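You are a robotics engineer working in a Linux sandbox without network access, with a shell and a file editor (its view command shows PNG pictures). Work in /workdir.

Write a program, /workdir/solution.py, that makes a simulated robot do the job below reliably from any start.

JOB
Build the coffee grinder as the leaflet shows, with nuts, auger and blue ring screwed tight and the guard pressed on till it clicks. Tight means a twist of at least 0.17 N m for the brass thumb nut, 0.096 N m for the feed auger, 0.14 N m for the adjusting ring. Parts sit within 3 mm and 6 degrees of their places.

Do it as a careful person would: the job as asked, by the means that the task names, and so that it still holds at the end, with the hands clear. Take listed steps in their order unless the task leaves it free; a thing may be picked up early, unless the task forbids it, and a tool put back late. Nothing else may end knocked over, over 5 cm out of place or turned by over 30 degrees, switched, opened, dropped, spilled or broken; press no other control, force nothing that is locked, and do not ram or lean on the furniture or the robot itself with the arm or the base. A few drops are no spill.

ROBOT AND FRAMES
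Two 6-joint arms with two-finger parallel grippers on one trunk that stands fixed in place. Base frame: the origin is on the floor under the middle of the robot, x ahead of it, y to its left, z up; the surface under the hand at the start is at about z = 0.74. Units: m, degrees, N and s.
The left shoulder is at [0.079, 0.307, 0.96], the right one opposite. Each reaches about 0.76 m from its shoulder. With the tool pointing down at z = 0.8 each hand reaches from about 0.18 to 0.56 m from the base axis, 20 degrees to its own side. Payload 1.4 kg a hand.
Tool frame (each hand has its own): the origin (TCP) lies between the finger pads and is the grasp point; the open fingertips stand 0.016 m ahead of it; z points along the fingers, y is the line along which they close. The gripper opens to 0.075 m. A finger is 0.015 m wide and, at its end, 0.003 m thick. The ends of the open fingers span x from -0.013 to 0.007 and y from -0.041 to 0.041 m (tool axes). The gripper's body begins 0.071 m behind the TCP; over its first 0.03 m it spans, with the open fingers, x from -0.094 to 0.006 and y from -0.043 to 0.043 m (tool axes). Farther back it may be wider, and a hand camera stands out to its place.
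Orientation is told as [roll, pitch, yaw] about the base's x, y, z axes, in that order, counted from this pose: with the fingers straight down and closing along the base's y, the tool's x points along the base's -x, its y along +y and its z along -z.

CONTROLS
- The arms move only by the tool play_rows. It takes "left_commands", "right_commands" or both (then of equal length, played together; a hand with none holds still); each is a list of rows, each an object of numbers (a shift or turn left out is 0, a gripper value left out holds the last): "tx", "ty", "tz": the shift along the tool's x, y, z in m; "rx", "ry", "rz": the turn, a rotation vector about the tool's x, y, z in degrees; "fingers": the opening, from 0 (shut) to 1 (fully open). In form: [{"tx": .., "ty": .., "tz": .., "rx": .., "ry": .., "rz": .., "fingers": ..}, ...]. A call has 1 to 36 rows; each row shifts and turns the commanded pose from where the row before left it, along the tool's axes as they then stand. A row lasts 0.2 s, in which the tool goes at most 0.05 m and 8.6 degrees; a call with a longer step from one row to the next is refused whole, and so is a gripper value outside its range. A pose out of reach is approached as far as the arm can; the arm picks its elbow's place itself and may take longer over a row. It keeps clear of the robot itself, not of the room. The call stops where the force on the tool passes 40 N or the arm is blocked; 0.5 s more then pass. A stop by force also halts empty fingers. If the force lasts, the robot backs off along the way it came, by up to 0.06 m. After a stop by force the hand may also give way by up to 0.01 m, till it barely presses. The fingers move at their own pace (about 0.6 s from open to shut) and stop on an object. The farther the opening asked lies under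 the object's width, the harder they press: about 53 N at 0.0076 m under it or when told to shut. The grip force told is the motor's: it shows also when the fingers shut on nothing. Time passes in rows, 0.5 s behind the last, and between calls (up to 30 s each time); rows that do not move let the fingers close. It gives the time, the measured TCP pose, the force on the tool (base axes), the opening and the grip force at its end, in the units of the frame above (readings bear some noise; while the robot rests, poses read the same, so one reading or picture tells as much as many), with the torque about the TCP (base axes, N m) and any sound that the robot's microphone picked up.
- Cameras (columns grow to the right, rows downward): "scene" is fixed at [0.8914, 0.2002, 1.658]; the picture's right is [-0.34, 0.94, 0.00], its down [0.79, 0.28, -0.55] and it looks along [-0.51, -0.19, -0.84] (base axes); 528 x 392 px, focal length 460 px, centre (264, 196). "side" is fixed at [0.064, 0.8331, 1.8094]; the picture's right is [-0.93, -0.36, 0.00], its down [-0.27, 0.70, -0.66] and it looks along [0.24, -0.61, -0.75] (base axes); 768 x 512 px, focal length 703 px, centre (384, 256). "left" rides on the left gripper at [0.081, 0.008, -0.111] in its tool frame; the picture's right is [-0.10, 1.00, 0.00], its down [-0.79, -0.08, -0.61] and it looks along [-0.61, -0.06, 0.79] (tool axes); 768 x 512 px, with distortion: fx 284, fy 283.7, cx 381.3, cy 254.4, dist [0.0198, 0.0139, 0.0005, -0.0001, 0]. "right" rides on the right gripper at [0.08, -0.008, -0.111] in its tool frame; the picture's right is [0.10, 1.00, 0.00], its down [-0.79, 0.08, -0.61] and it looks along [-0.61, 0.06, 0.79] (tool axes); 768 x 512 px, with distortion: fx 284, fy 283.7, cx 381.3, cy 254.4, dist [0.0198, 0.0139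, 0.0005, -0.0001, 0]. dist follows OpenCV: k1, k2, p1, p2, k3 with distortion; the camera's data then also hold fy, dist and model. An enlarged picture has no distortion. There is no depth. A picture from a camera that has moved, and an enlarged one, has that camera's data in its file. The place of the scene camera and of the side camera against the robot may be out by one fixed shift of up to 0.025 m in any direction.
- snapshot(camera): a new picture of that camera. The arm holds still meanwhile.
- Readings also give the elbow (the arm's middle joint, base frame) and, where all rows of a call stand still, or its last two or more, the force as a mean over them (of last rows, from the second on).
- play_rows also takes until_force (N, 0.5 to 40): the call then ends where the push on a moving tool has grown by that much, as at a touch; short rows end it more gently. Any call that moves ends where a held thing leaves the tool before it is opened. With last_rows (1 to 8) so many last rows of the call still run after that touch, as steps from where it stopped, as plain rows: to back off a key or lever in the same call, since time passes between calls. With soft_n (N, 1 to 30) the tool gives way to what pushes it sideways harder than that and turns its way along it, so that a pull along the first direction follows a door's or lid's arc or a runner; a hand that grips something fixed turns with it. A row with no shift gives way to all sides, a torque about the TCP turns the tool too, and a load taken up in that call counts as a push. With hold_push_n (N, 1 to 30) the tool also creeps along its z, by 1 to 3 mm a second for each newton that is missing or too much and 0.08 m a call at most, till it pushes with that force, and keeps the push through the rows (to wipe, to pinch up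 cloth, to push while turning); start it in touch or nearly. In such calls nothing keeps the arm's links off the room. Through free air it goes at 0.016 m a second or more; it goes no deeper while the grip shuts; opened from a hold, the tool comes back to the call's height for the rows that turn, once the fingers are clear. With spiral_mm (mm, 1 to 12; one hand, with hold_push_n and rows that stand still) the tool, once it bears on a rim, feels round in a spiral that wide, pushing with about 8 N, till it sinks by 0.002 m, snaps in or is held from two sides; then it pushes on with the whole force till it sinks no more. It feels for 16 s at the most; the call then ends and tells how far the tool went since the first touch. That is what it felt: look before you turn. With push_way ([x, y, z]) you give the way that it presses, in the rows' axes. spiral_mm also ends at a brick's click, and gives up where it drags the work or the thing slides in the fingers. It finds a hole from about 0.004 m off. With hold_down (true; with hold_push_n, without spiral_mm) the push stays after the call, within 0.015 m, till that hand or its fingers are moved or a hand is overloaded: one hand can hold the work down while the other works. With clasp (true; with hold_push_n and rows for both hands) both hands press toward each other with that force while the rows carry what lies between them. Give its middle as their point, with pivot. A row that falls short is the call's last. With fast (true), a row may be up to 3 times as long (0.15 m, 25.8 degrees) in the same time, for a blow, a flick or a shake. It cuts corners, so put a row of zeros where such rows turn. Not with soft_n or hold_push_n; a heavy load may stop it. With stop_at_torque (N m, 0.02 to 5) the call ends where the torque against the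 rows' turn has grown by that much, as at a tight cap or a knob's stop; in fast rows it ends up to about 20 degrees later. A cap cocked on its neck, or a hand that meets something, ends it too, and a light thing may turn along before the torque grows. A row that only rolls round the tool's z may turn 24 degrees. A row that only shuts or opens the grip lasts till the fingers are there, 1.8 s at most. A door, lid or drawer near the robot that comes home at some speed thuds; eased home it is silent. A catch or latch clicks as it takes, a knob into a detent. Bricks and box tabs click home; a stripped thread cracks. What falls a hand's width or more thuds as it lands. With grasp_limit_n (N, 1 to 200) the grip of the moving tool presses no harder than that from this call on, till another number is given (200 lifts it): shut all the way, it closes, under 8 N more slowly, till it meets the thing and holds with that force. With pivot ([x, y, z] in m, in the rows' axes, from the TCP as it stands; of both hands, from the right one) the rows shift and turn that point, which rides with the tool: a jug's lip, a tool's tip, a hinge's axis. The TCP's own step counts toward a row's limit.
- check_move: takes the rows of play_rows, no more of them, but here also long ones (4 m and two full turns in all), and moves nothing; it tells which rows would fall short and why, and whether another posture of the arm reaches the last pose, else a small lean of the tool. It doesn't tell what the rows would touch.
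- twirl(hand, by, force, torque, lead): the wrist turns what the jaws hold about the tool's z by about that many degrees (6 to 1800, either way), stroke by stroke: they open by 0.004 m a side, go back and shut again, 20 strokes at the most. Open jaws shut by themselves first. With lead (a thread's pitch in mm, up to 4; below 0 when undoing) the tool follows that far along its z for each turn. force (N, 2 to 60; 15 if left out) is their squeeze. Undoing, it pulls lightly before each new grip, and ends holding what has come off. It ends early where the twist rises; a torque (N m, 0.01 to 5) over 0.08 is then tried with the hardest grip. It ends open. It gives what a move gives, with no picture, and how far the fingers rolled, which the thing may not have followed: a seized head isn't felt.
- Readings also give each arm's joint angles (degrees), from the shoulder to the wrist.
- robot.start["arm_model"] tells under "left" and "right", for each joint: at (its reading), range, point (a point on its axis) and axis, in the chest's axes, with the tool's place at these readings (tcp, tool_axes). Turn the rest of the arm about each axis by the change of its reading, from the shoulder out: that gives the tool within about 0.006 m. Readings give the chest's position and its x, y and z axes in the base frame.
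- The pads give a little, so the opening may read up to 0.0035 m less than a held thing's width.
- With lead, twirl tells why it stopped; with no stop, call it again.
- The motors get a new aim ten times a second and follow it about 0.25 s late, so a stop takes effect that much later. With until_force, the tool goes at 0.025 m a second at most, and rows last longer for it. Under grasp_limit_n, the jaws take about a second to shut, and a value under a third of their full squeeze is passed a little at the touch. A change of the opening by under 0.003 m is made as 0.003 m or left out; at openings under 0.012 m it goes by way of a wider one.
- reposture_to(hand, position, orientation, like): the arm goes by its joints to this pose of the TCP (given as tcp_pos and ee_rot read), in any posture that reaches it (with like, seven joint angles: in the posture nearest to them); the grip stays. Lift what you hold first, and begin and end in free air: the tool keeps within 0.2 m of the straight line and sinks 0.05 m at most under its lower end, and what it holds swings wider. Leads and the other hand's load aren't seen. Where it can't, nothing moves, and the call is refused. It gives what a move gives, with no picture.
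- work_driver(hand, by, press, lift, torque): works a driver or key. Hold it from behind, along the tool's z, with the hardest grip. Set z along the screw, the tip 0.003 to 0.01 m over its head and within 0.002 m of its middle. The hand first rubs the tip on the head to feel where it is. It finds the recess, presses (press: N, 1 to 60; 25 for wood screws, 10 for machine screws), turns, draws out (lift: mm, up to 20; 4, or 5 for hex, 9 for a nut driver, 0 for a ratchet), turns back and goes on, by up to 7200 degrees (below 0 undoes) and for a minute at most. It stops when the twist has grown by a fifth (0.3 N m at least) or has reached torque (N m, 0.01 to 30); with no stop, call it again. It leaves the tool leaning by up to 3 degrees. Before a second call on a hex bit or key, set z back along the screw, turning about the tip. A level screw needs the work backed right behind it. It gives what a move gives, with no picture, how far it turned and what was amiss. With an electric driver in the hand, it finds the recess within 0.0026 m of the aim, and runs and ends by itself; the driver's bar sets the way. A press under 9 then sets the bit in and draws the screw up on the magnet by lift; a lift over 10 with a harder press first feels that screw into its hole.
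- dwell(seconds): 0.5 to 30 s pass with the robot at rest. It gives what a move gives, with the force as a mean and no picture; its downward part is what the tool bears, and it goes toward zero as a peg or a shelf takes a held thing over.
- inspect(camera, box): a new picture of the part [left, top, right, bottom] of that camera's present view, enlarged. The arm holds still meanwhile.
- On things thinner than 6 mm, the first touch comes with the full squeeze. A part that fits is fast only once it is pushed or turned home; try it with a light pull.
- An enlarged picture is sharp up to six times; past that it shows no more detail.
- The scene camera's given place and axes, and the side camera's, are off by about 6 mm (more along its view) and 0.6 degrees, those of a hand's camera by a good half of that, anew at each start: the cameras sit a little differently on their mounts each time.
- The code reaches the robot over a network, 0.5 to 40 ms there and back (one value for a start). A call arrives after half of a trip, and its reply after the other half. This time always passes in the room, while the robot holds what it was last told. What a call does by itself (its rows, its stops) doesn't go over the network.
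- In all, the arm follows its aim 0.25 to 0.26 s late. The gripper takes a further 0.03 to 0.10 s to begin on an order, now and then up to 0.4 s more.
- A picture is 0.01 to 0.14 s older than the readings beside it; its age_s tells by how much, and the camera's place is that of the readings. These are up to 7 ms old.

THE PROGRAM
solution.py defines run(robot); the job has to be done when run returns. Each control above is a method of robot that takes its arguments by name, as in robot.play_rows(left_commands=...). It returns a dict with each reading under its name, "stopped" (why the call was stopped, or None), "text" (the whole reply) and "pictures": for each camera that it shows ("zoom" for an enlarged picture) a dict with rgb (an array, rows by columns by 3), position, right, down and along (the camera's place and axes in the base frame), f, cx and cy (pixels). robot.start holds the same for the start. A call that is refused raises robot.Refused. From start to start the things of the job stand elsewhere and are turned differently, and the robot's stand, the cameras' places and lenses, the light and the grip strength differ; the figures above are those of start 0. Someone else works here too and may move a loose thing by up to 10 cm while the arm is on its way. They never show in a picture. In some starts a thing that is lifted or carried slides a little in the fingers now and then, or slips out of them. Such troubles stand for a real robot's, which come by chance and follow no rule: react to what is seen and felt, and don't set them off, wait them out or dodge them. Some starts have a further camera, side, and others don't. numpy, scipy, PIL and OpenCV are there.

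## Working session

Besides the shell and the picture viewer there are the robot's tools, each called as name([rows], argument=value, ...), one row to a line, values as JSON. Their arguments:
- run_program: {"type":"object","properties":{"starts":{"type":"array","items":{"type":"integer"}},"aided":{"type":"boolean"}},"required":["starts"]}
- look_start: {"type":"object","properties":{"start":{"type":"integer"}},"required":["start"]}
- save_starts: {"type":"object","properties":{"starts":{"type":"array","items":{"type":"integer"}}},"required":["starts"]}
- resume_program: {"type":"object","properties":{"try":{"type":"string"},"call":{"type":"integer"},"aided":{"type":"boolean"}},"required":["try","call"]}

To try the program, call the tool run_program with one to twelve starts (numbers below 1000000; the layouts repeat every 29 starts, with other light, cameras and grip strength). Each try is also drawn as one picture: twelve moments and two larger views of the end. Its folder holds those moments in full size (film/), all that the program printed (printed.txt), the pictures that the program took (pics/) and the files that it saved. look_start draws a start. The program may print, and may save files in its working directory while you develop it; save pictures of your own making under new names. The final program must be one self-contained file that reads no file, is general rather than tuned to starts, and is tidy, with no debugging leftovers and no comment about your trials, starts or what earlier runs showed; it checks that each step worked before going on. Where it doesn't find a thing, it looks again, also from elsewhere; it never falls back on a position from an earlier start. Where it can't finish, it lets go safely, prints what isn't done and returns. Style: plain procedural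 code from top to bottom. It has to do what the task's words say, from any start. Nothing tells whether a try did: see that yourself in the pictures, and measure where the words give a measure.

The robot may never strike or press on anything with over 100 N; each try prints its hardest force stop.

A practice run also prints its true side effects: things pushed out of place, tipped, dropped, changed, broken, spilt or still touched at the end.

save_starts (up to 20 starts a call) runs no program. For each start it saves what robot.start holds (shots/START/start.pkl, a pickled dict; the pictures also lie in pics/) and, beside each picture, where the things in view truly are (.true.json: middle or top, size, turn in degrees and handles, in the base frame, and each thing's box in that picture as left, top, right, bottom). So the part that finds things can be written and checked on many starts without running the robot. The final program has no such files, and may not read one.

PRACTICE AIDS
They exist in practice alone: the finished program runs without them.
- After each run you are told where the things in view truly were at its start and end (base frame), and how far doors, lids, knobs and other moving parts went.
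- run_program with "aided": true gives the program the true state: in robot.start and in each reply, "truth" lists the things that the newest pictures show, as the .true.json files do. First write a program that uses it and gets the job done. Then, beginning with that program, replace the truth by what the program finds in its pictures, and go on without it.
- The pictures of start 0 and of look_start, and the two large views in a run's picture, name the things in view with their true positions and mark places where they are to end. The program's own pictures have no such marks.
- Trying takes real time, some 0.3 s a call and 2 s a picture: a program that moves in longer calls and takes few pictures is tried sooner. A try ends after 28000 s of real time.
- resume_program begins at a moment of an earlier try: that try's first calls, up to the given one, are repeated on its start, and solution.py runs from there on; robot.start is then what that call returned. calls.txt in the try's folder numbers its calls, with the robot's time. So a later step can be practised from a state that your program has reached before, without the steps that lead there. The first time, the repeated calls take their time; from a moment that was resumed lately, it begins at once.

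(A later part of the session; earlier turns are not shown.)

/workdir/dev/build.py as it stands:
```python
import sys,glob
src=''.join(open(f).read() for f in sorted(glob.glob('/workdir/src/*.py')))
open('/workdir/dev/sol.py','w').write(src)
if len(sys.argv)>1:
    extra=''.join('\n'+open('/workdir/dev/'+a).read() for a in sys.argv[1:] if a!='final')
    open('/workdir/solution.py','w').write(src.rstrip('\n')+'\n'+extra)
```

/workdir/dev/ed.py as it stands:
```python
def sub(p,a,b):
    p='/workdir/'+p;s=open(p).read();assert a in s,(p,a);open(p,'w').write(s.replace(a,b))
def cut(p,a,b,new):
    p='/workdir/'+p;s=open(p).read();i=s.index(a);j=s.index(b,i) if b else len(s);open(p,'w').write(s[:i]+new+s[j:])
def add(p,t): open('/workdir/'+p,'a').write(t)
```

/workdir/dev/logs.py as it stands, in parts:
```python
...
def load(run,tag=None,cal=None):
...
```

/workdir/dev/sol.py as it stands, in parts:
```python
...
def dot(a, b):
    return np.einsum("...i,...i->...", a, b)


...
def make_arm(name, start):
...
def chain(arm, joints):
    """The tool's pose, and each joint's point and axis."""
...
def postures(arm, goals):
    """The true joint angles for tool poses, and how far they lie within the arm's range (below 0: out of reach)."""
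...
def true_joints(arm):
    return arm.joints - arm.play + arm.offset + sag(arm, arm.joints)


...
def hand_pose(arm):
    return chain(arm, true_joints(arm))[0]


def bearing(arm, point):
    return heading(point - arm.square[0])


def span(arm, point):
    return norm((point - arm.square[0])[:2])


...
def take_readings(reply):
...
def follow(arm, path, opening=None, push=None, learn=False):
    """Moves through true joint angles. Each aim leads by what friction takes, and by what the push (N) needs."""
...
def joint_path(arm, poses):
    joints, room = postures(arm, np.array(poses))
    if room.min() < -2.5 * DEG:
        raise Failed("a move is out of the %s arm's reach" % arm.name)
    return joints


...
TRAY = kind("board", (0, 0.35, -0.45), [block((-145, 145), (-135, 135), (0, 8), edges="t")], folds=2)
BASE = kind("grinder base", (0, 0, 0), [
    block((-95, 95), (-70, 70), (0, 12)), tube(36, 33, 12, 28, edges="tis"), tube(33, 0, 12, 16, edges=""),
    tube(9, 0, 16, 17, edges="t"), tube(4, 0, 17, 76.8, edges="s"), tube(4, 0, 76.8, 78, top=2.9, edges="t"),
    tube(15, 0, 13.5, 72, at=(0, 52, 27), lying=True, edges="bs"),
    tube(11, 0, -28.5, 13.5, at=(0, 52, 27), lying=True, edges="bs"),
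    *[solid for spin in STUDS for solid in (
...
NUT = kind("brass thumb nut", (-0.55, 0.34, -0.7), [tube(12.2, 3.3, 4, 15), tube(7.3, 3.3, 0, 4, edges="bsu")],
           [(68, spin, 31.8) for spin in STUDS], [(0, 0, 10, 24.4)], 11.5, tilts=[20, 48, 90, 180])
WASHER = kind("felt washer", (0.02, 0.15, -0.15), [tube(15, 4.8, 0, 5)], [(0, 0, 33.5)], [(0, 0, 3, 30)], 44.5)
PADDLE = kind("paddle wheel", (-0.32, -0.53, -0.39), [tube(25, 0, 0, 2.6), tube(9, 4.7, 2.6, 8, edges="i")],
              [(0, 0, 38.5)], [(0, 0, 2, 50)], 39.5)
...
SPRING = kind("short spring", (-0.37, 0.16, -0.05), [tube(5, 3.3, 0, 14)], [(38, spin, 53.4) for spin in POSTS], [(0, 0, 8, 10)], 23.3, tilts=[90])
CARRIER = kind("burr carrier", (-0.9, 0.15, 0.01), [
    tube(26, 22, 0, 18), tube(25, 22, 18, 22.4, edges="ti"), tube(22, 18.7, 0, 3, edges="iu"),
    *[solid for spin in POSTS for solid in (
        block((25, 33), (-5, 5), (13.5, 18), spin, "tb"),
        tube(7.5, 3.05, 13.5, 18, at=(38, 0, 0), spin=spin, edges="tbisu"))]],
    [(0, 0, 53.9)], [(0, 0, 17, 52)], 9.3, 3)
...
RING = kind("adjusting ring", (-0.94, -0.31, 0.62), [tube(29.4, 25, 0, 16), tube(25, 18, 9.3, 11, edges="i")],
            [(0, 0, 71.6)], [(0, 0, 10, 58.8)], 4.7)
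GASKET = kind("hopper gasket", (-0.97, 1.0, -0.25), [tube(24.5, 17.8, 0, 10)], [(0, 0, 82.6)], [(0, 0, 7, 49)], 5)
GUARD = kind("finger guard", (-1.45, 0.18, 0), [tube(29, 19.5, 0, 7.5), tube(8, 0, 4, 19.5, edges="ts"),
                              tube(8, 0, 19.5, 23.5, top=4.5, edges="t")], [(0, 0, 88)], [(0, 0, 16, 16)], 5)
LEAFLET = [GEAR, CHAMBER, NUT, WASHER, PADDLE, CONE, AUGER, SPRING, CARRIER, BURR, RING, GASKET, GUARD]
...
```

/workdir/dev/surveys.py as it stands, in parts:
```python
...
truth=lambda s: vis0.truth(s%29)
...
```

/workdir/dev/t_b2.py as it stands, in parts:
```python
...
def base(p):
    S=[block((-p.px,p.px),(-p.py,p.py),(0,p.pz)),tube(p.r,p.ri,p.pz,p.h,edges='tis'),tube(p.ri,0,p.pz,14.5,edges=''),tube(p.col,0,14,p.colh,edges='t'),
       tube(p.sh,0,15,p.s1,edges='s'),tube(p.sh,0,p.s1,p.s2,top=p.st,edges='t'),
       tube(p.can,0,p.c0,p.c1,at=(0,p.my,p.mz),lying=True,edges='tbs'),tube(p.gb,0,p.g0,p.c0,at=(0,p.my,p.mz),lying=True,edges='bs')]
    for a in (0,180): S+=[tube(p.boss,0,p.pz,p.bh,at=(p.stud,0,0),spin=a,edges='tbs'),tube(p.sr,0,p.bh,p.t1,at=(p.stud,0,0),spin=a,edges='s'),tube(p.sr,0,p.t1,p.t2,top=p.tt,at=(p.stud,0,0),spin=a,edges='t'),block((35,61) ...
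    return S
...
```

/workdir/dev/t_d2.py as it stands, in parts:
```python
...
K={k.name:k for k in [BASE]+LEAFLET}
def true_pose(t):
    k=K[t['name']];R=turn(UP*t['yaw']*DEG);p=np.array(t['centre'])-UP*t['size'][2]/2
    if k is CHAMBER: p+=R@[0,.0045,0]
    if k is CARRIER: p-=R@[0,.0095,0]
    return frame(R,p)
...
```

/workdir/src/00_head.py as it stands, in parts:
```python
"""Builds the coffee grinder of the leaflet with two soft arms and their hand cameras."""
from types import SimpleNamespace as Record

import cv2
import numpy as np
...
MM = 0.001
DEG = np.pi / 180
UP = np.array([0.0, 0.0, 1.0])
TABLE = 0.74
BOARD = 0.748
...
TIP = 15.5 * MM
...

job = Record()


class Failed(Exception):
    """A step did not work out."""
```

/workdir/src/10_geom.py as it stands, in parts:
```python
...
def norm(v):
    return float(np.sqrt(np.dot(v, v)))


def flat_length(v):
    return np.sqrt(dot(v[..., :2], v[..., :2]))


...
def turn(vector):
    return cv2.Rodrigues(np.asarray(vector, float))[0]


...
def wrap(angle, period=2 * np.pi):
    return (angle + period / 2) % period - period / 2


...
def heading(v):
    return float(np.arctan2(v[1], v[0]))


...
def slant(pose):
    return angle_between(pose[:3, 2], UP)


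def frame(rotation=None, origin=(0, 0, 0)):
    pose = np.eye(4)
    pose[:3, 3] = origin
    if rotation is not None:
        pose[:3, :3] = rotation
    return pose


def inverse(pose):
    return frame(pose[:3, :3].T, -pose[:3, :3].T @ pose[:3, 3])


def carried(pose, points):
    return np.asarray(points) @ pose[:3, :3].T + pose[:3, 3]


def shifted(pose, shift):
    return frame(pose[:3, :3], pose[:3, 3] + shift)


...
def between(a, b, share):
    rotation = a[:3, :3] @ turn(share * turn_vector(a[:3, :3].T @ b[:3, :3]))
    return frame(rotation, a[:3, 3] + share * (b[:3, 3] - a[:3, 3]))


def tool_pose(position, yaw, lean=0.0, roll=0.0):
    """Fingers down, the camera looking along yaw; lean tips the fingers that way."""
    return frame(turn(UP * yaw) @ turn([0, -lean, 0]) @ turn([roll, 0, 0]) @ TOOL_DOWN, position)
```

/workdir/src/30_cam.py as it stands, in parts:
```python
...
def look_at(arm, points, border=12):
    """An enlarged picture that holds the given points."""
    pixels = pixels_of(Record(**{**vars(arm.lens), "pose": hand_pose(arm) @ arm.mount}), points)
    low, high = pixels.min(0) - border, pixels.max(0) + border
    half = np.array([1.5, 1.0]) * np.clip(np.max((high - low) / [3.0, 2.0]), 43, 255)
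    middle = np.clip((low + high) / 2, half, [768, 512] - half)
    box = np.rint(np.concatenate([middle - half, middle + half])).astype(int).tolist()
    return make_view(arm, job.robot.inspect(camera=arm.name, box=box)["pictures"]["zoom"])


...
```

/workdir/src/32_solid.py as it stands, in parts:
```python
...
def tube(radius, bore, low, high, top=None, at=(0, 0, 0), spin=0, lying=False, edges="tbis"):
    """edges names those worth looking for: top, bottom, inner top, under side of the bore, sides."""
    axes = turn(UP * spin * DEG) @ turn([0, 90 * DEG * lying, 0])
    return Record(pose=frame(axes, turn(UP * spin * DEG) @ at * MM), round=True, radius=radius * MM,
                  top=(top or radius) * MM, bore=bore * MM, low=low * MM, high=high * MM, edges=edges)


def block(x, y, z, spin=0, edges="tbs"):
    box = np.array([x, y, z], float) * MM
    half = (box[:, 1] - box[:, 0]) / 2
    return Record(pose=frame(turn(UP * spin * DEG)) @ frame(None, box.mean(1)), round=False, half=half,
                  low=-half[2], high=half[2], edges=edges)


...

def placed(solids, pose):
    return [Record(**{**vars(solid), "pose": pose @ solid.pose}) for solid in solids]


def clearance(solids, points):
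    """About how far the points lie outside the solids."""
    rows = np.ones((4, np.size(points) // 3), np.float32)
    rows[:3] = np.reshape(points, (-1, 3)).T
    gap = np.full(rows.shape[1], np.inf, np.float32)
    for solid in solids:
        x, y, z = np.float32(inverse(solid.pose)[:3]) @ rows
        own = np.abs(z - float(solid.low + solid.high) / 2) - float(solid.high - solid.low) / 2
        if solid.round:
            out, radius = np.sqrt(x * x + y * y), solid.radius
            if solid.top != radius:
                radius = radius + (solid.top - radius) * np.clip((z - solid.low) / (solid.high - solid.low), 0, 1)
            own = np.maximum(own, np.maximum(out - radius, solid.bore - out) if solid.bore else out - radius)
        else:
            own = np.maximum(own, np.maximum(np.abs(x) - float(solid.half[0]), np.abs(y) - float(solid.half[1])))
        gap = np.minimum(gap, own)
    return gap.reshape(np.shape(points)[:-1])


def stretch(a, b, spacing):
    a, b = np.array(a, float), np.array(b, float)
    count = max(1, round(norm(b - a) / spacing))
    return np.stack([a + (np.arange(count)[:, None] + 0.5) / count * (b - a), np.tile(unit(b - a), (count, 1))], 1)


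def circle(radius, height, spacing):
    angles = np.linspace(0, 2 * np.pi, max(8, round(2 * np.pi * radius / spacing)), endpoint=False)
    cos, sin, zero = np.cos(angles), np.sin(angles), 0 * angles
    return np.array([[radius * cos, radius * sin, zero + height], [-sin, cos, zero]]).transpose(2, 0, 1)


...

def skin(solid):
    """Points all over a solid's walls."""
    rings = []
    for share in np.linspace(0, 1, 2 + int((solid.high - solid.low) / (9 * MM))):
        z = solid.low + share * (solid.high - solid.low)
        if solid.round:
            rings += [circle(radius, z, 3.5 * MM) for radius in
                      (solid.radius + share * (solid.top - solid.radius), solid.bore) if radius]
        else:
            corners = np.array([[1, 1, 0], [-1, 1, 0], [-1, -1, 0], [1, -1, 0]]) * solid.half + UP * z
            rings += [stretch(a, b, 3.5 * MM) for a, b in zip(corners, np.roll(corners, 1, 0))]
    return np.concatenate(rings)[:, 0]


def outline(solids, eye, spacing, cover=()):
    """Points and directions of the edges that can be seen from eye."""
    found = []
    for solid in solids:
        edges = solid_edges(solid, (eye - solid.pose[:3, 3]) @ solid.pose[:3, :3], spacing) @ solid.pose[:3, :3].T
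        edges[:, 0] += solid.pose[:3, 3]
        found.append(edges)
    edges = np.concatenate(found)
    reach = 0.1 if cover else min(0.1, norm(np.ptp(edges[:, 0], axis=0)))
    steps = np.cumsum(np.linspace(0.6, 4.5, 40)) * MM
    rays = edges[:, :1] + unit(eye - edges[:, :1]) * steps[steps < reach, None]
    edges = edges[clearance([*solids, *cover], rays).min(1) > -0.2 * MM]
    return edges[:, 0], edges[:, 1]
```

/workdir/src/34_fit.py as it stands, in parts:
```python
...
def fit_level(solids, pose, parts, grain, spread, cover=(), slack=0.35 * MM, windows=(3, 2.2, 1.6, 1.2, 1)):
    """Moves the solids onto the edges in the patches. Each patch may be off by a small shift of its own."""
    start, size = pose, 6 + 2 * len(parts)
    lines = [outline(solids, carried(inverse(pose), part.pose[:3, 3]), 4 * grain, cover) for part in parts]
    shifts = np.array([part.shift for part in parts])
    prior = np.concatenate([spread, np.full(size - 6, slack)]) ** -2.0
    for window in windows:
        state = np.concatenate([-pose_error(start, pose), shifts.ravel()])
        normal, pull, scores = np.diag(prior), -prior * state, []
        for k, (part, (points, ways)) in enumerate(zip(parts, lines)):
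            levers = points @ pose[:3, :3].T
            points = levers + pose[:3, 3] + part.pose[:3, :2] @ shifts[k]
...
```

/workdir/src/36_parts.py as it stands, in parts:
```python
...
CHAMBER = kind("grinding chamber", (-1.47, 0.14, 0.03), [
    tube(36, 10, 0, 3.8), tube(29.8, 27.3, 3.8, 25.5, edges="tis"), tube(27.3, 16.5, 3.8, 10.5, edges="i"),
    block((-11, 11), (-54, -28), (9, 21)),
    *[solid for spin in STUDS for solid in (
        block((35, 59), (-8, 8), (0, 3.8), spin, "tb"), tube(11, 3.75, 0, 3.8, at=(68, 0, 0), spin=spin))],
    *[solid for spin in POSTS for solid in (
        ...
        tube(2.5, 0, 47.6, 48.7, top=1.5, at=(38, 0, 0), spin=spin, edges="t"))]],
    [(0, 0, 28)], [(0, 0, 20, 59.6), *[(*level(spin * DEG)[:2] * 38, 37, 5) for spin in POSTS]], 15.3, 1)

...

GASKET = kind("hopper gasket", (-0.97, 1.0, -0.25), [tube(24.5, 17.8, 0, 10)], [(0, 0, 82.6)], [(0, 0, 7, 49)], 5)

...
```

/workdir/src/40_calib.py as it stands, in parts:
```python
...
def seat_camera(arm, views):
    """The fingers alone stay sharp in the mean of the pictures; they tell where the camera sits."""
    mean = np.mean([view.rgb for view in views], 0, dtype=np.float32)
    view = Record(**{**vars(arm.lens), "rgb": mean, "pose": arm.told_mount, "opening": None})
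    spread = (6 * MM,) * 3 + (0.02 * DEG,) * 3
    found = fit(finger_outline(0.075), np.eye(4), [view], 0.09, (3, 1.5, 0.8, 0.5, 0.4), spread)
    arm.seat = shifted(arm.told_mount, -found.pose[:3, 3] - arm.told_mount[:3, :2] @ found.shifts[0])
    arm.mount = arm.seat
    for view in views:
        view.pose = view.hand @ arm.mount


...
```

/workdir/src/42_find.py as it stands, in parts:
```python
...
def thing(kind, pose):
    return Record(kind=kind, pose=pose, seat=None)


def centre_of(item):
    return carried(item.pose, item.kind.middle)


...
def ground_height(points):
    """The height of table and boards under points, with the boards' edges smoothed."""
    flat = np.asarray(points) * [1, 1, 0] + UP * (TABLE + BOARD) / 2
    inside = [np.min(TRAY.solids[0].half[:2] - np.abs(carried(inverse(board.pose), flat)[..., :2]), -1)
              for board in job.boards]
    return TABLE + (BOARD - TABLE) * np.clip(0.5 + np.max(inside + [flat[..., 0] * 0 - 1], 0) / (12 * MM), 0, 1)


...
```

```bash
cd /workdir/dev; python3 - <<'EOF'
from ed import *
sub('src/00_head.py','from types import SimpleNamespace as Record\n\n','')
sub('src/00_head.py','''job = Record()


class Failed(Exception):
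    """A step did not work out."""
''','''
class Record:
    def __init__(self, **fields):
        vars(self).update(fields)


class Failed(Exception):
    """A step did not work out."""


def altered(record, **fields):
    return Record(**{**vars(record), **fields})


job = Record()
''')
sub('src/30_cam.py','Record(**{**vars(arm.lens), "pose": hand_pose(arm) @ arm.mount})','altered(arm.lens, pose=hand_pose(arm) @ arm.mount)')
sub('src/40_calib.py','Record(**{**vars(arm.lens), "rgb": mean, "pose": arm.told_mount, "opening": None})','altered(arm.lens, rgb=mean, pose=arm.told_mount, opening=None)')
p='src/32_solid.py'
sub(p,'Record(**{**vars(solid), "pose": pose @ solid.pose})','altered(solid, pose=pose @ solid.pose)')
sub(p,'round=True','shape="round"');sub(p,'round=False','shape="box"')
cut(p,'def placed','def stretch','''def gripper(pose, opening):
    return Record(pose=pose, shape="gripper", opening=float(opening))


def gripper_gap(x, y, z, opening):
    back, side = TIP - z, np.abs(y) - opening / 2
    thick = 2 * MM + 0.17 * back + 0.28 * np.maximum(back - 28 * MM, 0)
    finger = np.max([-back, back - 75 * MM, -side, side - thick, x - 6.5 * MM, -0.73 * (x + 6 * MM + 0.93 * back)], 0)
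    body = np.max([z + 55 * MM, x - 7 * MM, -94 * MM - x, np.abs(y) - 48 * MM], 0)
    camera = np.sqrt((x - 87 * MM) ** 2 + y * y + (z + 120 * MM) ** 2) - 32 * MM
    return np.minimum(np.minimum(finger, body), camera)


def gripper_corners(opening):
    side = opening / MM / 2
    half = [(6.5, side + 2, 15.5), (-6, side + 2, 15.5), (-32, side + 7, -12), (-71, side + 27, -55),
            (7, side + 27, -55), (-94, 48, -55), (-94, 48, -100), (100, 22, -95), (118, 15, -115), (72, 22, -90)]
    return np.concatenate([half, np.array(half) * [1, -1, 1]]) * MM


def placed(solids, pose):
    return [altered(solid, pose=pose @ solid.pose) for solid in solids]


def clearance(solids, points):
    """About how far the points lie outside the solids."""
    rows = np.ones((4, np.size(points) // 3), np.float32)
    rows[:3] = np.reshape(points, (-1, 3)).T
    gap = np.full(rows.shape[1], np.inf, np.float32)
    for solid in solids:
        x, y, z = np.float32(inverse(solid.pose)[:3]) @ rows
        if solid.shape == "gripper":
            gap = np.minimum(gap, gripper_gap(x, y, z, solid.opening))
            continue
        if solid.shape == "round":
            out, radius = np.sqrt(x * x + y * y), solid.radius
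            if solid.top != radius:
                radius = radius + (solid.top - radius) * np.clip((z - solid.low) / (solid.high - solid.low), 0, 1)
            beside = np.maximum(out - radius, solid.bore - out) if solid.bore else out - radius
        else:
            beside = np.maximum(np.abs(x) - float(solid.half[0]), np.abs(y) - float(solid.half[1]))
        gap = np.minimum(gap, np.maximum(beside, np.maximum(float(solid.low) - z, z - float(solid.high))))
    return gap.reshape(np.shape(points)[:-1])


''')
sub(p,'    if solid.round:\n        for key','    if solid.shape == "round":\n        for key')
cut(p,'def skin','def outline','''def skin(solid):
    """Points all over a solid's walls and top."""
    rings, step = [], 3.5 * MM
    for share in np.linspace(0, 1, 2 + int((solid.high - solid.low) / (9 * MM))):
        z = solid.low + share * (solid.high - solid.low)
        if solid.shape == "round":
            radii = [solid.radius + share * (solid.top - solid.radius), solid.bore]
            if share == 1:
                radii += list(np.arange(solid.bore + step, solid.top - step / 2, step))
            rings += [circle(radius, z, step) for radius in radii if radius]
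        else:
            corners = np.array([[1, 1, 0], [-1, 1, 0], [-1, -1, 0], [1, -1, 0]]) * solid.half + UP * z
            rings += [stretch(a, b, step) for a, b in zip(corners, np.roll(corners, 1, 0))]
            if share == 1:
                rings += [stretch((-solid.half[0], y, z), (solid.half[0], y, z), step)
                          for y in np.arange(step - solid.half[1], solid.half[1] - step / 2, step)]
    return np.concatenate(rings)[:, 0]


''')
sub('src/34_fit.py','''    lines = [outline(solids, carried(inverse(pose), part.pose[:3, 3]), 4 * grain, cover) for part in parts]''','''    cover = placed(cover, inverse(pose))
    lines = [outline(solids, carried(inverse(pose), part.pose[:3, 3]), 4 * grain, cover) for part in parts]''')
EOF
cat > ../src/50_plan.py <<'EOF'


# ---------------------------------------------------------------- getting about

def things():
    held = [arm.held for arm in job.arms]
    return [item for item in [job.base] + job.parts + job.clutter if item not in held]


def other(arm):
    return job.arms[arm is job.arms[0]]


def floor_under(points):
    """The height of the tallest thing within a finger's length of each point."""
    floor = np.full(points.shape[:-1], BOARD + 20 * MM)
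    for item in things():
        top = (item.kind.hull[::5] @ item.pose[2, :3]).max() + item.pose[2, 3]
        floor = np.maximum(floor, top - 2 * np.maximum(flat_length(points - centre_of(item)) - item.kind.radius - 0.03, 0))
    return floor


def hand_points(arm, pose):
    points = gripper_corners(arm.opening)
    if arm.held:
        points = np.concatenate([points, carried(arm.held.grasp, arm.held.kind.hull[::15])])
    return carried(pose, points)


def headroom(arm, pose):
    points = hand_points(arm, pose)
    return np.min(points[:, 2] - floor_under(points))


def arm_points(arm, joints):
    pose, points, _ = chain(arm, joints)
    return np.concatenate([hand_points(arm, pose), points[3:], [(points[2] + points[3]) / 2]])


def arms_apart(arm, joints, rival_joints):
    return np.linalg.norm(arm_points(arm, joints)[:, None] - arm_points(other(arm), rival_joints), axis=-1).min()


def park(arm):
    travel(arm, tool_pose([0.25, arm.side * 0.42, 0.95], 0), polite=False)


def travel(arm, goal, opening=None, polite=True):
    """Goes to a pose by the joints, with the shoulder raising the hand over all that lies between."""
    start, end = true_joints(arm), joint_path(arm, [goal])[0]
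    if np.abs(end - start).max() < 1.5 * DEG and opening is None:
        return
    path = np.linspace(start, end, 9)
    for joints in path:
        for _ in range(8):
            pose, points, _ = chain(arm, joints)
            missing = 18 * MM - headroom(arm, pose)
            if missing < 2 * MM:
                break
            joints[1] -= missing / flat_length(pose[:3, 3] - points[1])
    if polite and min(arms_apart(arm, joints, true_joints(other(arm))) for joints in [*path, end]) < 0.09:
        park(other(arm))
    follow(arm, [*path, end], opening, learn=True)


def viewpoint(arm, point, yaw, distance, leans=(20, 30, 10, 40, 0, 50)):
    """A pose with the fingers pointing at point, as nearly along yaw (from the arm's own bearing) as can be had."""
    for extra in (0, 0.04, 0.09):
        for share in (1, 0.7, 0.4, 0):
            for lean in leans:
                pose = tool_pose(point, bearing(arm, point) + share * yaw, lean * DEG) @ frame(None, -UP * (distance + extra))
                if postures(arm, pose)[1] > 0 and headroom(arm, pose) > 10 * MM:
                    return pose
    raise Failed("the %s hand finds no place to look from" % arm.name)


# ---------------------------------------------------------------- choosing grasps

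SPINS = np.arange(0, 360, 5) * DEG
LEANS = np.arange(-125, 126, 5) * DEG
GRASP_TURNS = np.array([[tool_pose([0, 0, 0], spin, lean) for lean in LEANS] for spin in SPINS])
BITES = (7 * MM, 5 * MM, 3 * MM, 1.5 * MM)
SPARE = 9 * MM
HOVER = 5 * MM


def grasp_table(kind):
    """Tool poses in a part's axes by grip, spin and lean; each grip's width and how little it is liked."""
    table, widths, dislike = [], [], []
    for rank, grip in enumerate(kind.grips):
        for bite in BITES:
            table.append(GRASP_TURNS.copy())
            table[-1][..., :3, 3] = grip[:3] - GRASP_TURNS[..., :3, 2] * (TIP - bite)
            widths.append(grip[3])
            dislike.append(3 * (rank > 0) + 4 * MM / bite)
    return np.array(table), widths, np.array(dislike)


def strain(arm, poses, width, rise):
    """What it costs to stand at each pose and to rise from it; infinite where that can't be done."""
    cost = np.full(poses.shape[:-2], np.inf)
    down = poses[..., 2, 2] < -0.4
    poses = poses[down]
    lowest = (poses[:, 2, :3] @ gripper_corners(width + SPARE).T + poses[:, 2, 3:]
             - np.tile([0, 0, 2, 8, 8, 8, 8, 8, 8, 8], 2) * MM).min(1)
    joints, room = postures(arm, poses)
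    room = np.minimum(room, postures(arm, frame(None, UP * rise) @ poses)[1])
    own = (np.arccos(np.clip(-poses[:, 2, 2], -1, 1)) / (30 * DEG)) ** 2 + ((joints[:, 4] - np.pi / 2) / (25 * DEG)) ** 2
    own += (joints[:, 5] / (80 * DEG)) ** 2 + 1.5 * np.exp(-room.clip(0) / (8 * DEG)) + 0.8 * poses[:, 2, 0]
    cost[down] = np.where((room > 0) & (lowest > ground_height(poses[:, :3, 3]) + 1 * MM), own, np.inf)
    return cost


def cloud_near(point, skip):
    clouds = [carried(item.pose, item.kind.hull) for item in things()
              if item is not skip and flat_length(centre_of(item) - point) < 0.16 + item.kind.radius]
    cloud = np.concatenate(clouds + [[UP * 9]])
    return cloud[(flat_length(cloud - point) < 0.06) | (np.arange(len(cloud)) % 3 == 0)]


def room_at(pose, opening, cloud):
    return clearance([gripper(pose, opening)], cloud).min()


def cramp(pose, width, cloud, own):
    """What the nearness of other things adds to a pick's cost."""
    room = np.inf
    for rise, spare in ((0, SPARE), (0, 2 * MM), (8 * MM, SPARE), (22 * MM, SPARE)):
        at = shifted(pose, UP * rise)
        room = min(room, room_at(at, width + spare, own) + (1 if rise or spare == SPARE else 4) * MM)
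        if room > 1.5 * MM:
            room = min(room, room_at(at, width + spare, cloud))
        if room < 1.5 * MM:
            return np.inf
    return 3 * np.exp(-(room - 1.5 * MM) / (1.5 * MM))


def stop_height(pose, width, cloud, most):
    """How far above its seat a part has to be let go for the fingers to keep clear."""
    for stop in np.arange(0, max(most, 0) + 0.1 * MM, 1.5 * MM):
        if all(room_at(shifted(pose, UP * (stop + rise)), width + spare, cloud) > 1 * MM
               for rise, spare in ((0, 5 * MM), (0, 0), (6 * MM, 5 * MM), (20 * MM, 5 * MM))):
            return stop
    return np.inf


def plan_with(arm, item, goal, entry, slants, bound):
    """The arm's best way to take a thing to goal, which it may reach turned as its folds allow, and slanted."""
    kind, folds = item.kind, item.kind.folds or len(SPINS)
    table, widths, dislike = grasp_table(kind)
    picks, places = item.pose @ table, goal @ table
    pick = np.array([strain(arm, poses, width, 30 * MM) for poses, width in zip(picks, widths)]) + dislike[:, None, None]
    if not np.isfinite(pick).any():
        return None
    place = np.array([strain(arm, poses, width, entry + 20 * MM) for poses, width in zip(places, widths)])
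    for bad_arm, bad in item.refused:
        if bad_arm is arm:
            pick += 4 * (dot(picks[..., :3, 0], bad[:3, 0]) > 0.94)
    own, around, there = carried(item.pose, kind.hull), cloud_near(centre_of(item), item), cloud_near(goal[:3, 3], item)
    picked, stops = set(), {}
    for _ in range(1500):
        best_pick, best_place = [costs.reshape(len(table), folds, -1, len(LEANS)).min(1) for costs in (pick, place)]
        total = np.array([best_pick + np.roll(best_place, -step, 2) + abs(step) for step in slants])
        which, grip, spin, lean = np.unravel_index(total.argmin(), total.shape)
        if total.min() >= bound:
            return None
        period, end_lean = len(SPINS) // folds, (lean + slants[which]) % len(LEANS)
        start = grip, spin + period * pick[grip, spin::period, lean].argmin(), lean
        end = grip, spin + period * place[grip, spin::period, end_lean].argmin(), end_lean
        if start not in picked:
            picked.add(start)
            pick[start] += cramp(picks[start], widths[grip], around, own)
        elif end not in stops:
            stops[end] = stop_height(places[end], widths[grip], there, entry - 4 * MM)
            place[end] += stops[end] / (5 * MM)
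        else:
            return Record(arm=arm, cost=total.min(), pick=picks[start], place=places[end], width=widths[grip],
                          stop=stops[end], grasp=inverse(table[start]))
    return None


def plan(item, goal, entry=0.0, slants=(0,)):
    best = None
    for arm in sorted(job.arms, key=lambda arm: span(arm, centre_of(item))):
        best = plan_with(arm, item, goal, entry, slants, best.cost if best else np.inf) or best
    return best
EOF
cd ..; python3 dev/build.py; cd dev
cat > mock.py <<'EOF'
"""Layouts from truth with an ideal robot model, for planning tests."""
from t_d2 import *
def setup(s,base=None):
    S=pickle.load(open(f'/workdir/shots/{s%29}/start.pkl','rb'))
    job.arms=[make_arm(h,S) for h in ('right','left')];take_readings(S)
    T=truth(s);rng=np.random.default_rng(s);job.parts=[];job.clutter=[]
    for t in T:
        k=K[t['name']];P=true_pose(t)
        if t['tilt']>2:
            R=turn(UP*t['yaw']*DEG)@turn([0,t['tilt']*DEG,0]);P=frame(R,np.array(t['centre'])-R@k.middle)
        it=thing(k,P)
        if k is BASE: job.base=it
        else: job.parts.append(it)
    g=lambda k:[p for p in job.parts if p.kind is k][0].pose
    W,Pd=g(WASHER),g(PADDLE);yaw=heading(Pd[:3,3]-W[:3,3])-np.pi/2
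    c=job.base.pose[:3,3]
    job.boards=[thing(TRAY,frame(turn(UP*yaw),[*((W+Pd)[:2,3]/2+[0.02,0.06]),TABLE]))]
    R=[p.pose[:3,3] for p in job.parts if p.kind in (CARRIER,RING,GASKET,SPRING,NUT)];R=np.array(R);m=(R.min(0)+R.max(0))/2
    job.boards.append(thing(TRAY,frame(None,[job.boards[0].pose[0,3],job.boards[0].pose[1,3]-0.54,TABLE])))
    for it in job.parts:
        if it.kind not in (WASHER,PADDLE):
            it.pose[2,3]+=ground_height(centre_of(it))-carried(it.pose,it.kind.hull)[:,2].min()
    for _ in range(99):
        p=job.boards[1].pose[:3,3]+[*rng.uniform(-.11,.11,2),.008]
        if all(flat_length(centre_of(i)-p)>i.kind.radius+0.045 for i in job.parts): break
    job.parts.append(thing(GUARD,frame(None,p)))
def describe(P):
    if P is None: return 'NONE'
    f=lambda T:'l%d r%d y%d'%(np.arcsin(-T[2,0])/DEG,np.arcsin(T[2,1])/DEG,wrap(heading(-T[:,0])-bearing(P.arm,T[:3,3]))/DEG)
    return '%s c%.1f [%s]->[%s] stop %.0f w%.0f g%s'%(P.arm.name[0],P.cost,f(P.pick),f(P.place),P.stop/MM,P.width/MM,np.round(P.grasp[:3,3]/MM))
if __name__=='__main__':
  for s in map(int,sys.argv[1:]):
    setup(s);print('layout',s)
    for k in LEAFLET:
        for seat,it in zip(k.seats,[p for p in job.parts if p.kind is k]):
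            t=time.time();P=plan(it,job.base.pose@seat,k.entry);print('  %-18s tilt %3d %s %.1fs'%(k.name,slant(it.pose)/DEG,describe(P),time.time()-t));it.pose=job.base.pose@seat
EOF
sed -i 's/return Record(kind=kind, pose=pose, seat=None)/return Record(kind=kind, pose=pose, seat=None, refused=[])/' ../src/42_find.py; cd ..; python3 dev/build.py; cd dev; python3 mock.py 23 0
```

```text
layout 23
  drive gear         tilt   0 l c2.5 [l9 r0 y-2]->[l10 r0 y0] stop 0 w20 g[ 3. -0. 28.] 0.6s
  grinding chamber   tilt   0 l c5.5 [l4 r0 y-72]->[l5 r0 y68] stop 0 w5 g[-34.  -3.  49.] 1.4s
  brass thumb nut    tilt   0 r c1.3 [l19 r0 y2]->[l20 r0 y2] stop 0 w24 g[ 3. -0. 18.] 0.2s
  brass thumb nut    tilt   0 r c0.8 [l4 r0 y1]->[l5 r0 y0] stop 0 w24 g[ 1.  0. 18.] 0.3s
  felt washer        tilt   0 l c2.9 [l10 r0 y2]->[l10 r0 y0] stop 9 w30 g[ 1. -0. 13.] 2.8s
  paddle wheel       tilt   0 r c9.6 [l44 r0 y-2]->[l45 r0 y2] stop 21 w50 g[ 1. -0. 14.] 8.8s
  cone burr          tilt   0 l c1.9 [l4 r0 y0]->[l5 r0 y0] stop 0 w34 g[ 0. -0. 17.] 0.1s
  feed auger         tilt   0 l c0.9 [l9 r0 y-2]->[l10 r0 y0] stop 0 w19 g[ 2.  0. 21.] 0.2s
  short spring       tilt   0 r c1.4 [l14 r0 y0]->[l14 r0 y0] stop 0 w10 g[ 2. -0. 18.] 0.1s
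  short spring       tilt   0 r c1.1 [l10 r0 y-13]->[l10 r0 y0] stop 0 w10 g[ 1. -0. 18.] 0.2s
  short spring       tilt   0 r c1.2 [l10 r0 y0]->[l10 r0 y1] stop 0 w10 g[ 1. -0. 18.] 0.1s
  burr carrier       tilt   0 r c1.2 [l10 r0 y-5]->[l10 r0 y42] stop 0 w52 g[ 3. -0. 25.] 0.1s
  ring burr          tilt   0 l c2.9 [l10 r0 y4]->[l10 r0 y0] stop 9 w43 g[ 3.  0. 28.] 2.6s
  adjusting ring     tilt   0 r c0.9 [l9 r0 y-3]->[l10 r0 y1] stop 0 w59 g[ 2.  0. 18.] 0.2s
  hopper gasket      tilt   0 NONE 1.5s
  finger guard       tilt   0 r c1.0 [l10 r0 y3]->[l10 r0 y1] stop 0 w16 g[ 3.  0. 24.] 0.3s
layout 0
  drive gear         tilt  12 r c4.0 [l13 r1 y-6]->[l25 r0 y-1] stop 0 w20 g[ 7. -0. 27.] 1.2s
  grinding chamber   tilt   0 l c4.5 [l14 r0 y-11]->[l14 r0 y1] stop 0 w5 g[-16. -27.  51.] 0.9s
  brass thumb nut    tilt   0 r c1.0 [l14 r0 y1]->[l14 r0 y-1] stop 0 w24 g[ 3. -0. 18.] 0.3s
  brass thumb nut    tilt   0 r c3.6 [l29 r0 y0]->[l29 r0 y0] stop 0 w24 g[ 5.  0. 19.] 0.2s
  felt washer        tilt   0 l c4.0 [l25 r0 y-2]->[l25 r0 y0] stop 10 w30 g[ 1. -0. 13.] 1.4s
  paddle wheel       tilt   0 l c6.2 [l20 r0 y1]->[l20 r0 y4] stop 21 w50 g[ 1. -0. 12.] 2.6s
  cone burr          tilt   0 l c2.6 [l24 r0 y0]->[l25 r0 y0] stop 0 w34 g[ 2. -0. 17.] 0.1s
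  feed auger         tilt  90 l c11.8 [l45 r0 y-5]->[l-45 r0 y-109] stop 6 w19 g[-9. -0. 20.] 0.1s
  short spring       tilt   0 r c3.0 [l29 r0 y-2]->[l29 r0 y1] stop 2 w10 g[ 4. -0. 17.] 0.2s
  short spring       tilt   0 r c2.7 [l25 r0 y-3]->[l25 r0 y0] stop 0 w10 g[ 3.  0. 20.] 0.1s
  short spring       tilt   0 r c1.5 [l14 r0 y-2]->[l14 r0 y0] stop 0 w10 g[ 2. -0. 18.] 0.1s
  burr carrier       tilt   0 r c3.5 [l25 r0 y48]->[l25 r0 y13] stop 0 w52 g[ 7.  0. 26.] 0.2s
  ring burr          tilt   0 l c4.0 [l24 r0 y-1]->[l25 r0 y9] stop 8 w43 g[ 8. -0. 29.] 1.2s
  adjusting ring     tilt   0 r c1.9 [l25 r0 y-1]->[l25 r0 y-1] stop 0 w59 g[ 4.  0. 20.] 0.1s
  hopper gasket      tilt   0 NONE 0.3s
  finger guard       tilt   0 r c1.8 [l25 r0 y-1]->[l25 r0 y-1] stop 0 w16 g[ 7. -0. 23.] 0.1s
```

```bash
cd /workdir/dev; python3 - <<'EOF'
from ed import *
p='src/50_plan.py'
cut(p,'def stop_height','def plan_with','''def stop_height(pose, width, cloud, most):
    """How far above its seat a part has to be let go for the fingers to keep clear."""
    def clear(stop):
        return all(room_at(shifted(pose, UP * (stop + rise)), width + spare, cloud) > 1 * MM
                   for rise, spare in ((0, 5 * MM), (0, 0), (6 * MM, 5 * MM), (20 * MM, 5 * MM)))

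    if clear(0):
        return 0.0
    if most <= 0 or not clear(most):
        return np.inf
    low, high = 0.0, most
    while high - low > 0.7 * MM:
        low, high = (low, (low + high) / 2) if clear((low + high) / 2) else ((low + high) / 2, high)
    return high


''')
cut(p,'    picked, stops = set(), {}','def plan(item','''    picked, stops, best = set(), {}, None
    for _ in range(1500):
        best_pick, best_place = [costs.reshape(len(table), folds, -1, len(LEANS)).min(1) for costs in (pick, place)]
        total = np.array([best_pick + np.roll(best_place, -step, 2) + abs(step) for step in slants])
        which, grip, spin, lean = np.unravel_index(total.argmin(), total.shape)
        if total.min() >= bound:
            break
        period, end_lean = len(SPINS) // folds, (lean + slants[which]) % len(LEANS)
        start = grip, spin + period * pick[grip, spin::period, lean].argmin(), lean
        end = grip, spin + period * place[grip, spin::period, end_lean].argmin(), end_lean
        before = pick[start] + place[end]
        if start not in picked:
            picked.add(start)
            pick[start] += cramp(picks[start], widths[grip], around, own)
        if end not in stops and np.isfinite(pick[start]):
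            stops[end] = stop_height(places[end], widths[grip], there, entry - 3 * MM)
            place[end] += 1.2 * np.sqrt(stops[end] / (20 * MM))
        cost = total.min() + pick[start] + place[end] - before
        if cost < bound:
            bound = cost - 0.8
            best = Record(arm=arm, cost=cost, pick=picks[start], place=places[end], width=widths[grip],
                          stop=stops[end], grasp=inverse(table[start]))
    return best


''')
sub(p,'3 * (rank > 0)','2 * min(rank, 2)')
sub('src/36_parts.py','[(0, 0, 20, 59.6), *[','[(0, 0, 22, 59.6), (0, -44, 17, 22), *[')
sub('src/36_parts.py','[(0, 0, 7, 49)]','[(0, 0, 8.5, 49)]')
sub('dev/mock.py',"t=time.time();P=plan","if len(sys.argv)>4 and k is not CHAMBER: it.pose=job.base.pose@seat;continue\n            t=time.time();P=plan")
EOF
cd ..; python3 dev/build.py; cd dev; python3 mock.py 23 | egrep "washer|paddle|gasket|burr"; python3 mock.py $(seq 0 28) | grep -v layout | cat -n
```

```text
  felt washer        tilt   0 l c1.8 [l10 r0 y-2]->[l10 r0 y0] stop 11 w30 g[ 1. -0. 11.] 0.5s
  paddle wheel       tilt   0 l c2.3 [l5 r0 y1]->[l5 r0 y0] stop 22 w50 g[ 0.  0. 10.] 0.9s
  cone burr          tilt   0 l c1.9 [l4 r0 y0]->[l5 r0 y0] stop 0 w34 g[ 0. -0. 17.] 0.1s
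  burr carrier       tilt   0 r c1.2 [l10 r0 y-5]->[l10 r0 y42] stop 0 w52 g[ 3. -0. 25.] 0.1s
  ring burr          tilt   0 l c1.8 [l10 r0 y0]->[l10 r0 y0] stop 11 w43 g[ 3. -0. 26.] 0.3s
  hopper gasket      tilt   0 r c2.0 [l9 r0 y-2]->[l10 r0 y1] stop 2 w49 g[ 1.  0. 21.] 0.2s
     1	  grinding chamber   tilt   0 l c3.6 [l14 r0 y8]->[l14 r0 y21] stop 0 w22 g[-38.   0.  36.] 0.7s
     2	  grinding chamber   tilt   0 NONE 0.5s
     3	  grinding chamber   tilt   0 l c8.4 [l45 r0 y6]->[l45 r0 y-40] stop 0 w60 g[16.  0. 26.] 1.0s
     4	  grinding chamber   tilt   0 l c4.1 [l19 r0 y2]->[l19 r0 y-10] stop 0 w60 g[ 8. -0. 29.] 0.7s
     5	  grinding chamber   tilt   0 l c5.4 [l14 r0 y0]->[l14 r0 y113] stop 0 w60 g[ 6.  0. 30.] 0.5s
     6	  grinding chamber   tilt   0 l c1.7 [l14 r0 y3]->[l14 r0 y23] stop 0 w60 g[ 6.  0. 30.] 0.7s
     7	  grinding chamber   tilt   0 l c8.6 [l34 r0 y56]->[l34 r0 y-7] stop 0 w60 g[13.  0. 29.] 0.8s
     8	  grinding chamber   tilt   0 l c4.4 [l20 r0 y6]->[l19 r0 y32] stop 0 w60 g[ 8. -0. 29.] 1.0s
     9	  grinding chamber   tilt   0 l c5.5 [l4 r0 y-2]->[l5 r0 y115] stop 0 w60 g[ 2.  0. 30.] 1.3s
    10	  grinding chamber   tilt   0 l c7.5 [l25 r0 y-55]->[l25 r0 y51] stop 0 w60 g[ 9.  0. 32.] 0.7s
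    11	  grinding chamber   tilt   0 l c10.3 [l44 r0 y62]->[l44 r0 y-12] stop 0 w60 g[16. -0. 26.] 0.3s
    12	  grinding chamber   tilt   0 l c14.0 [l-25 r0 y94]->[l-25 r0 y-114] stop 0 w5 g[ 17. -13.  57.] 0.3s
    13	  grinding chamber   tilt   0 l c16.4 [l50 r0 y-53]->[l50 r0 y48] stop 0 w5 g[ 4.  0. 63.] 0.6s
    14	  grinding chamber   tilt   0 l c3.4 [l10 r0 y27]->[l9 r0 y57] stop 0 w60 g[ 4.  0. 32.] 1.0s
    15	  grinding chamber   tilt   0 l c2.8 [l14 r0 y-4]->[l14 r0 y-72] stop 0 w60 g[ 6.  0. 30.] 0.7s
    16	  grinding chamber   tilt   0 l c14.6 [l-24 r0 y-108]->[l-24 r0 y119] stop 0 w5 g[-25.  37.  38.] 0.4s
    17	  grinding chamber   tilt   0 l c2.0 [l14 r0 y-8]->[l14 r0 y33] stop 0 w60 g[ 6.  0. 30.] 0.5s
    18	  grinding chamber   tilt   0 l c5.0 [l25 r0 y11]->[l24 r0 y27] stop 0 w22 g[-32.   8.  42.] 0.8s
    19	  grinding chamber   tilt   0 l c8.9 [l35 r0 y32]->[l35 r0 y-32] stop 0 w22 g[-24. -15.  48.] 0.7s
    20	  grinding chamber   tilt   0 l c3.6 [l14 r0 y-4]->[l14 r0 y99] stop 0 w60 g[ 6.  0. 30.] 0.4s
    21	  grinding chamber   tilt   0 l c3.0 [l5 r0 y1]->[l5 r0 y99] stop 0 w60 g[ 2. -0. 30.] 0.3s
    22	  grinding chamber   tilt   0 l c8.6 [l35 r0 y-23]->[l35 r0 y65] stop 0 w60 g[13. -0. 29.] 0.9s
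    23	  grinding chamber   tilt   0 l c16.1 [l39 r0 y-52]->[l39 r0 y68] stop 0 w5 g[ -4. -10.  60.] 0.7s
    24	  grinding chamber   tilt   0 l c5.6 [l4 r0 y-17]->[l5 r0 y114] stop 0 w60 g[ 2.  0. 30.] 0.9s
    25	  grinding chamber   tilt   0 l c8.3 [l0 r0 y-88]->[l0 r0 y93] stop 0 w5 g[ -3. -38.  46.] 0.6s
    26	  grinding chamber   tilt   0 l c1.2 [l9 r0 y-11]->[l10 r0 y27] stop 0 w60 g[ 4. -0. 30.] 0.7s
    27	  grinding chamber   tilt   0 l c2.8 [l10 r0 y89]->[l10 r0 y-36] stop 0 w60 g[ 4. -0. 30.] 0.9s
    28	  grinding chamber   tilt   0 l c3.8 [l14 r0 y0]->[l14 r0 y68] stop 0 w60 g[ 6.  0. 30.] 0.4s
    29	  grinding chamber   tilt   0 l c1.1 [l10 r0 y-4]->[l9 r0 y14] stop 0 w60 g[ 4. -0. 30.] 0.3s
```

```bash
cd /workdir; ls runs/011_start42 runs/011_start42/pics | head -30; head -8 runs/011_start42/calls.txt; tail -3 runs/011_start42/calls.txt; df -h . | tail -1; du -sh runs
```

```text
runs/011_start42:
calls.txt
film
film.png
log.pkl
pics
printed.txt
solution.py

runs/011_start42/pics:
000_left.json
000_left.png
000_right.json
000_right.png
000_scene.json
000_scene.png
000_side.json
000_side.png
004_zoom.json
004_zoom.png
006_zoom.json
006_zoom.png
008_zoom.json
008_zoom.png
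011_zoom.json
011_zoom.png
013_zoom.json
013_zoom.png
016_zoom.json
016_zoom.png
1 3.5 s play_rows
2 7.8 s play_rows
3 7.9 s inspect
4 10.4 s play_rows
5 10.4 s inspect
6 12.7 s play_rows
7 12.7 s inspect
8 15.6 s play_rows
44 65.4 s inspect
45 67.3 s play_rows
46 67.3 s inspect
/dev/vda        252G  2.5G   79G   4% /
846M	runs
```

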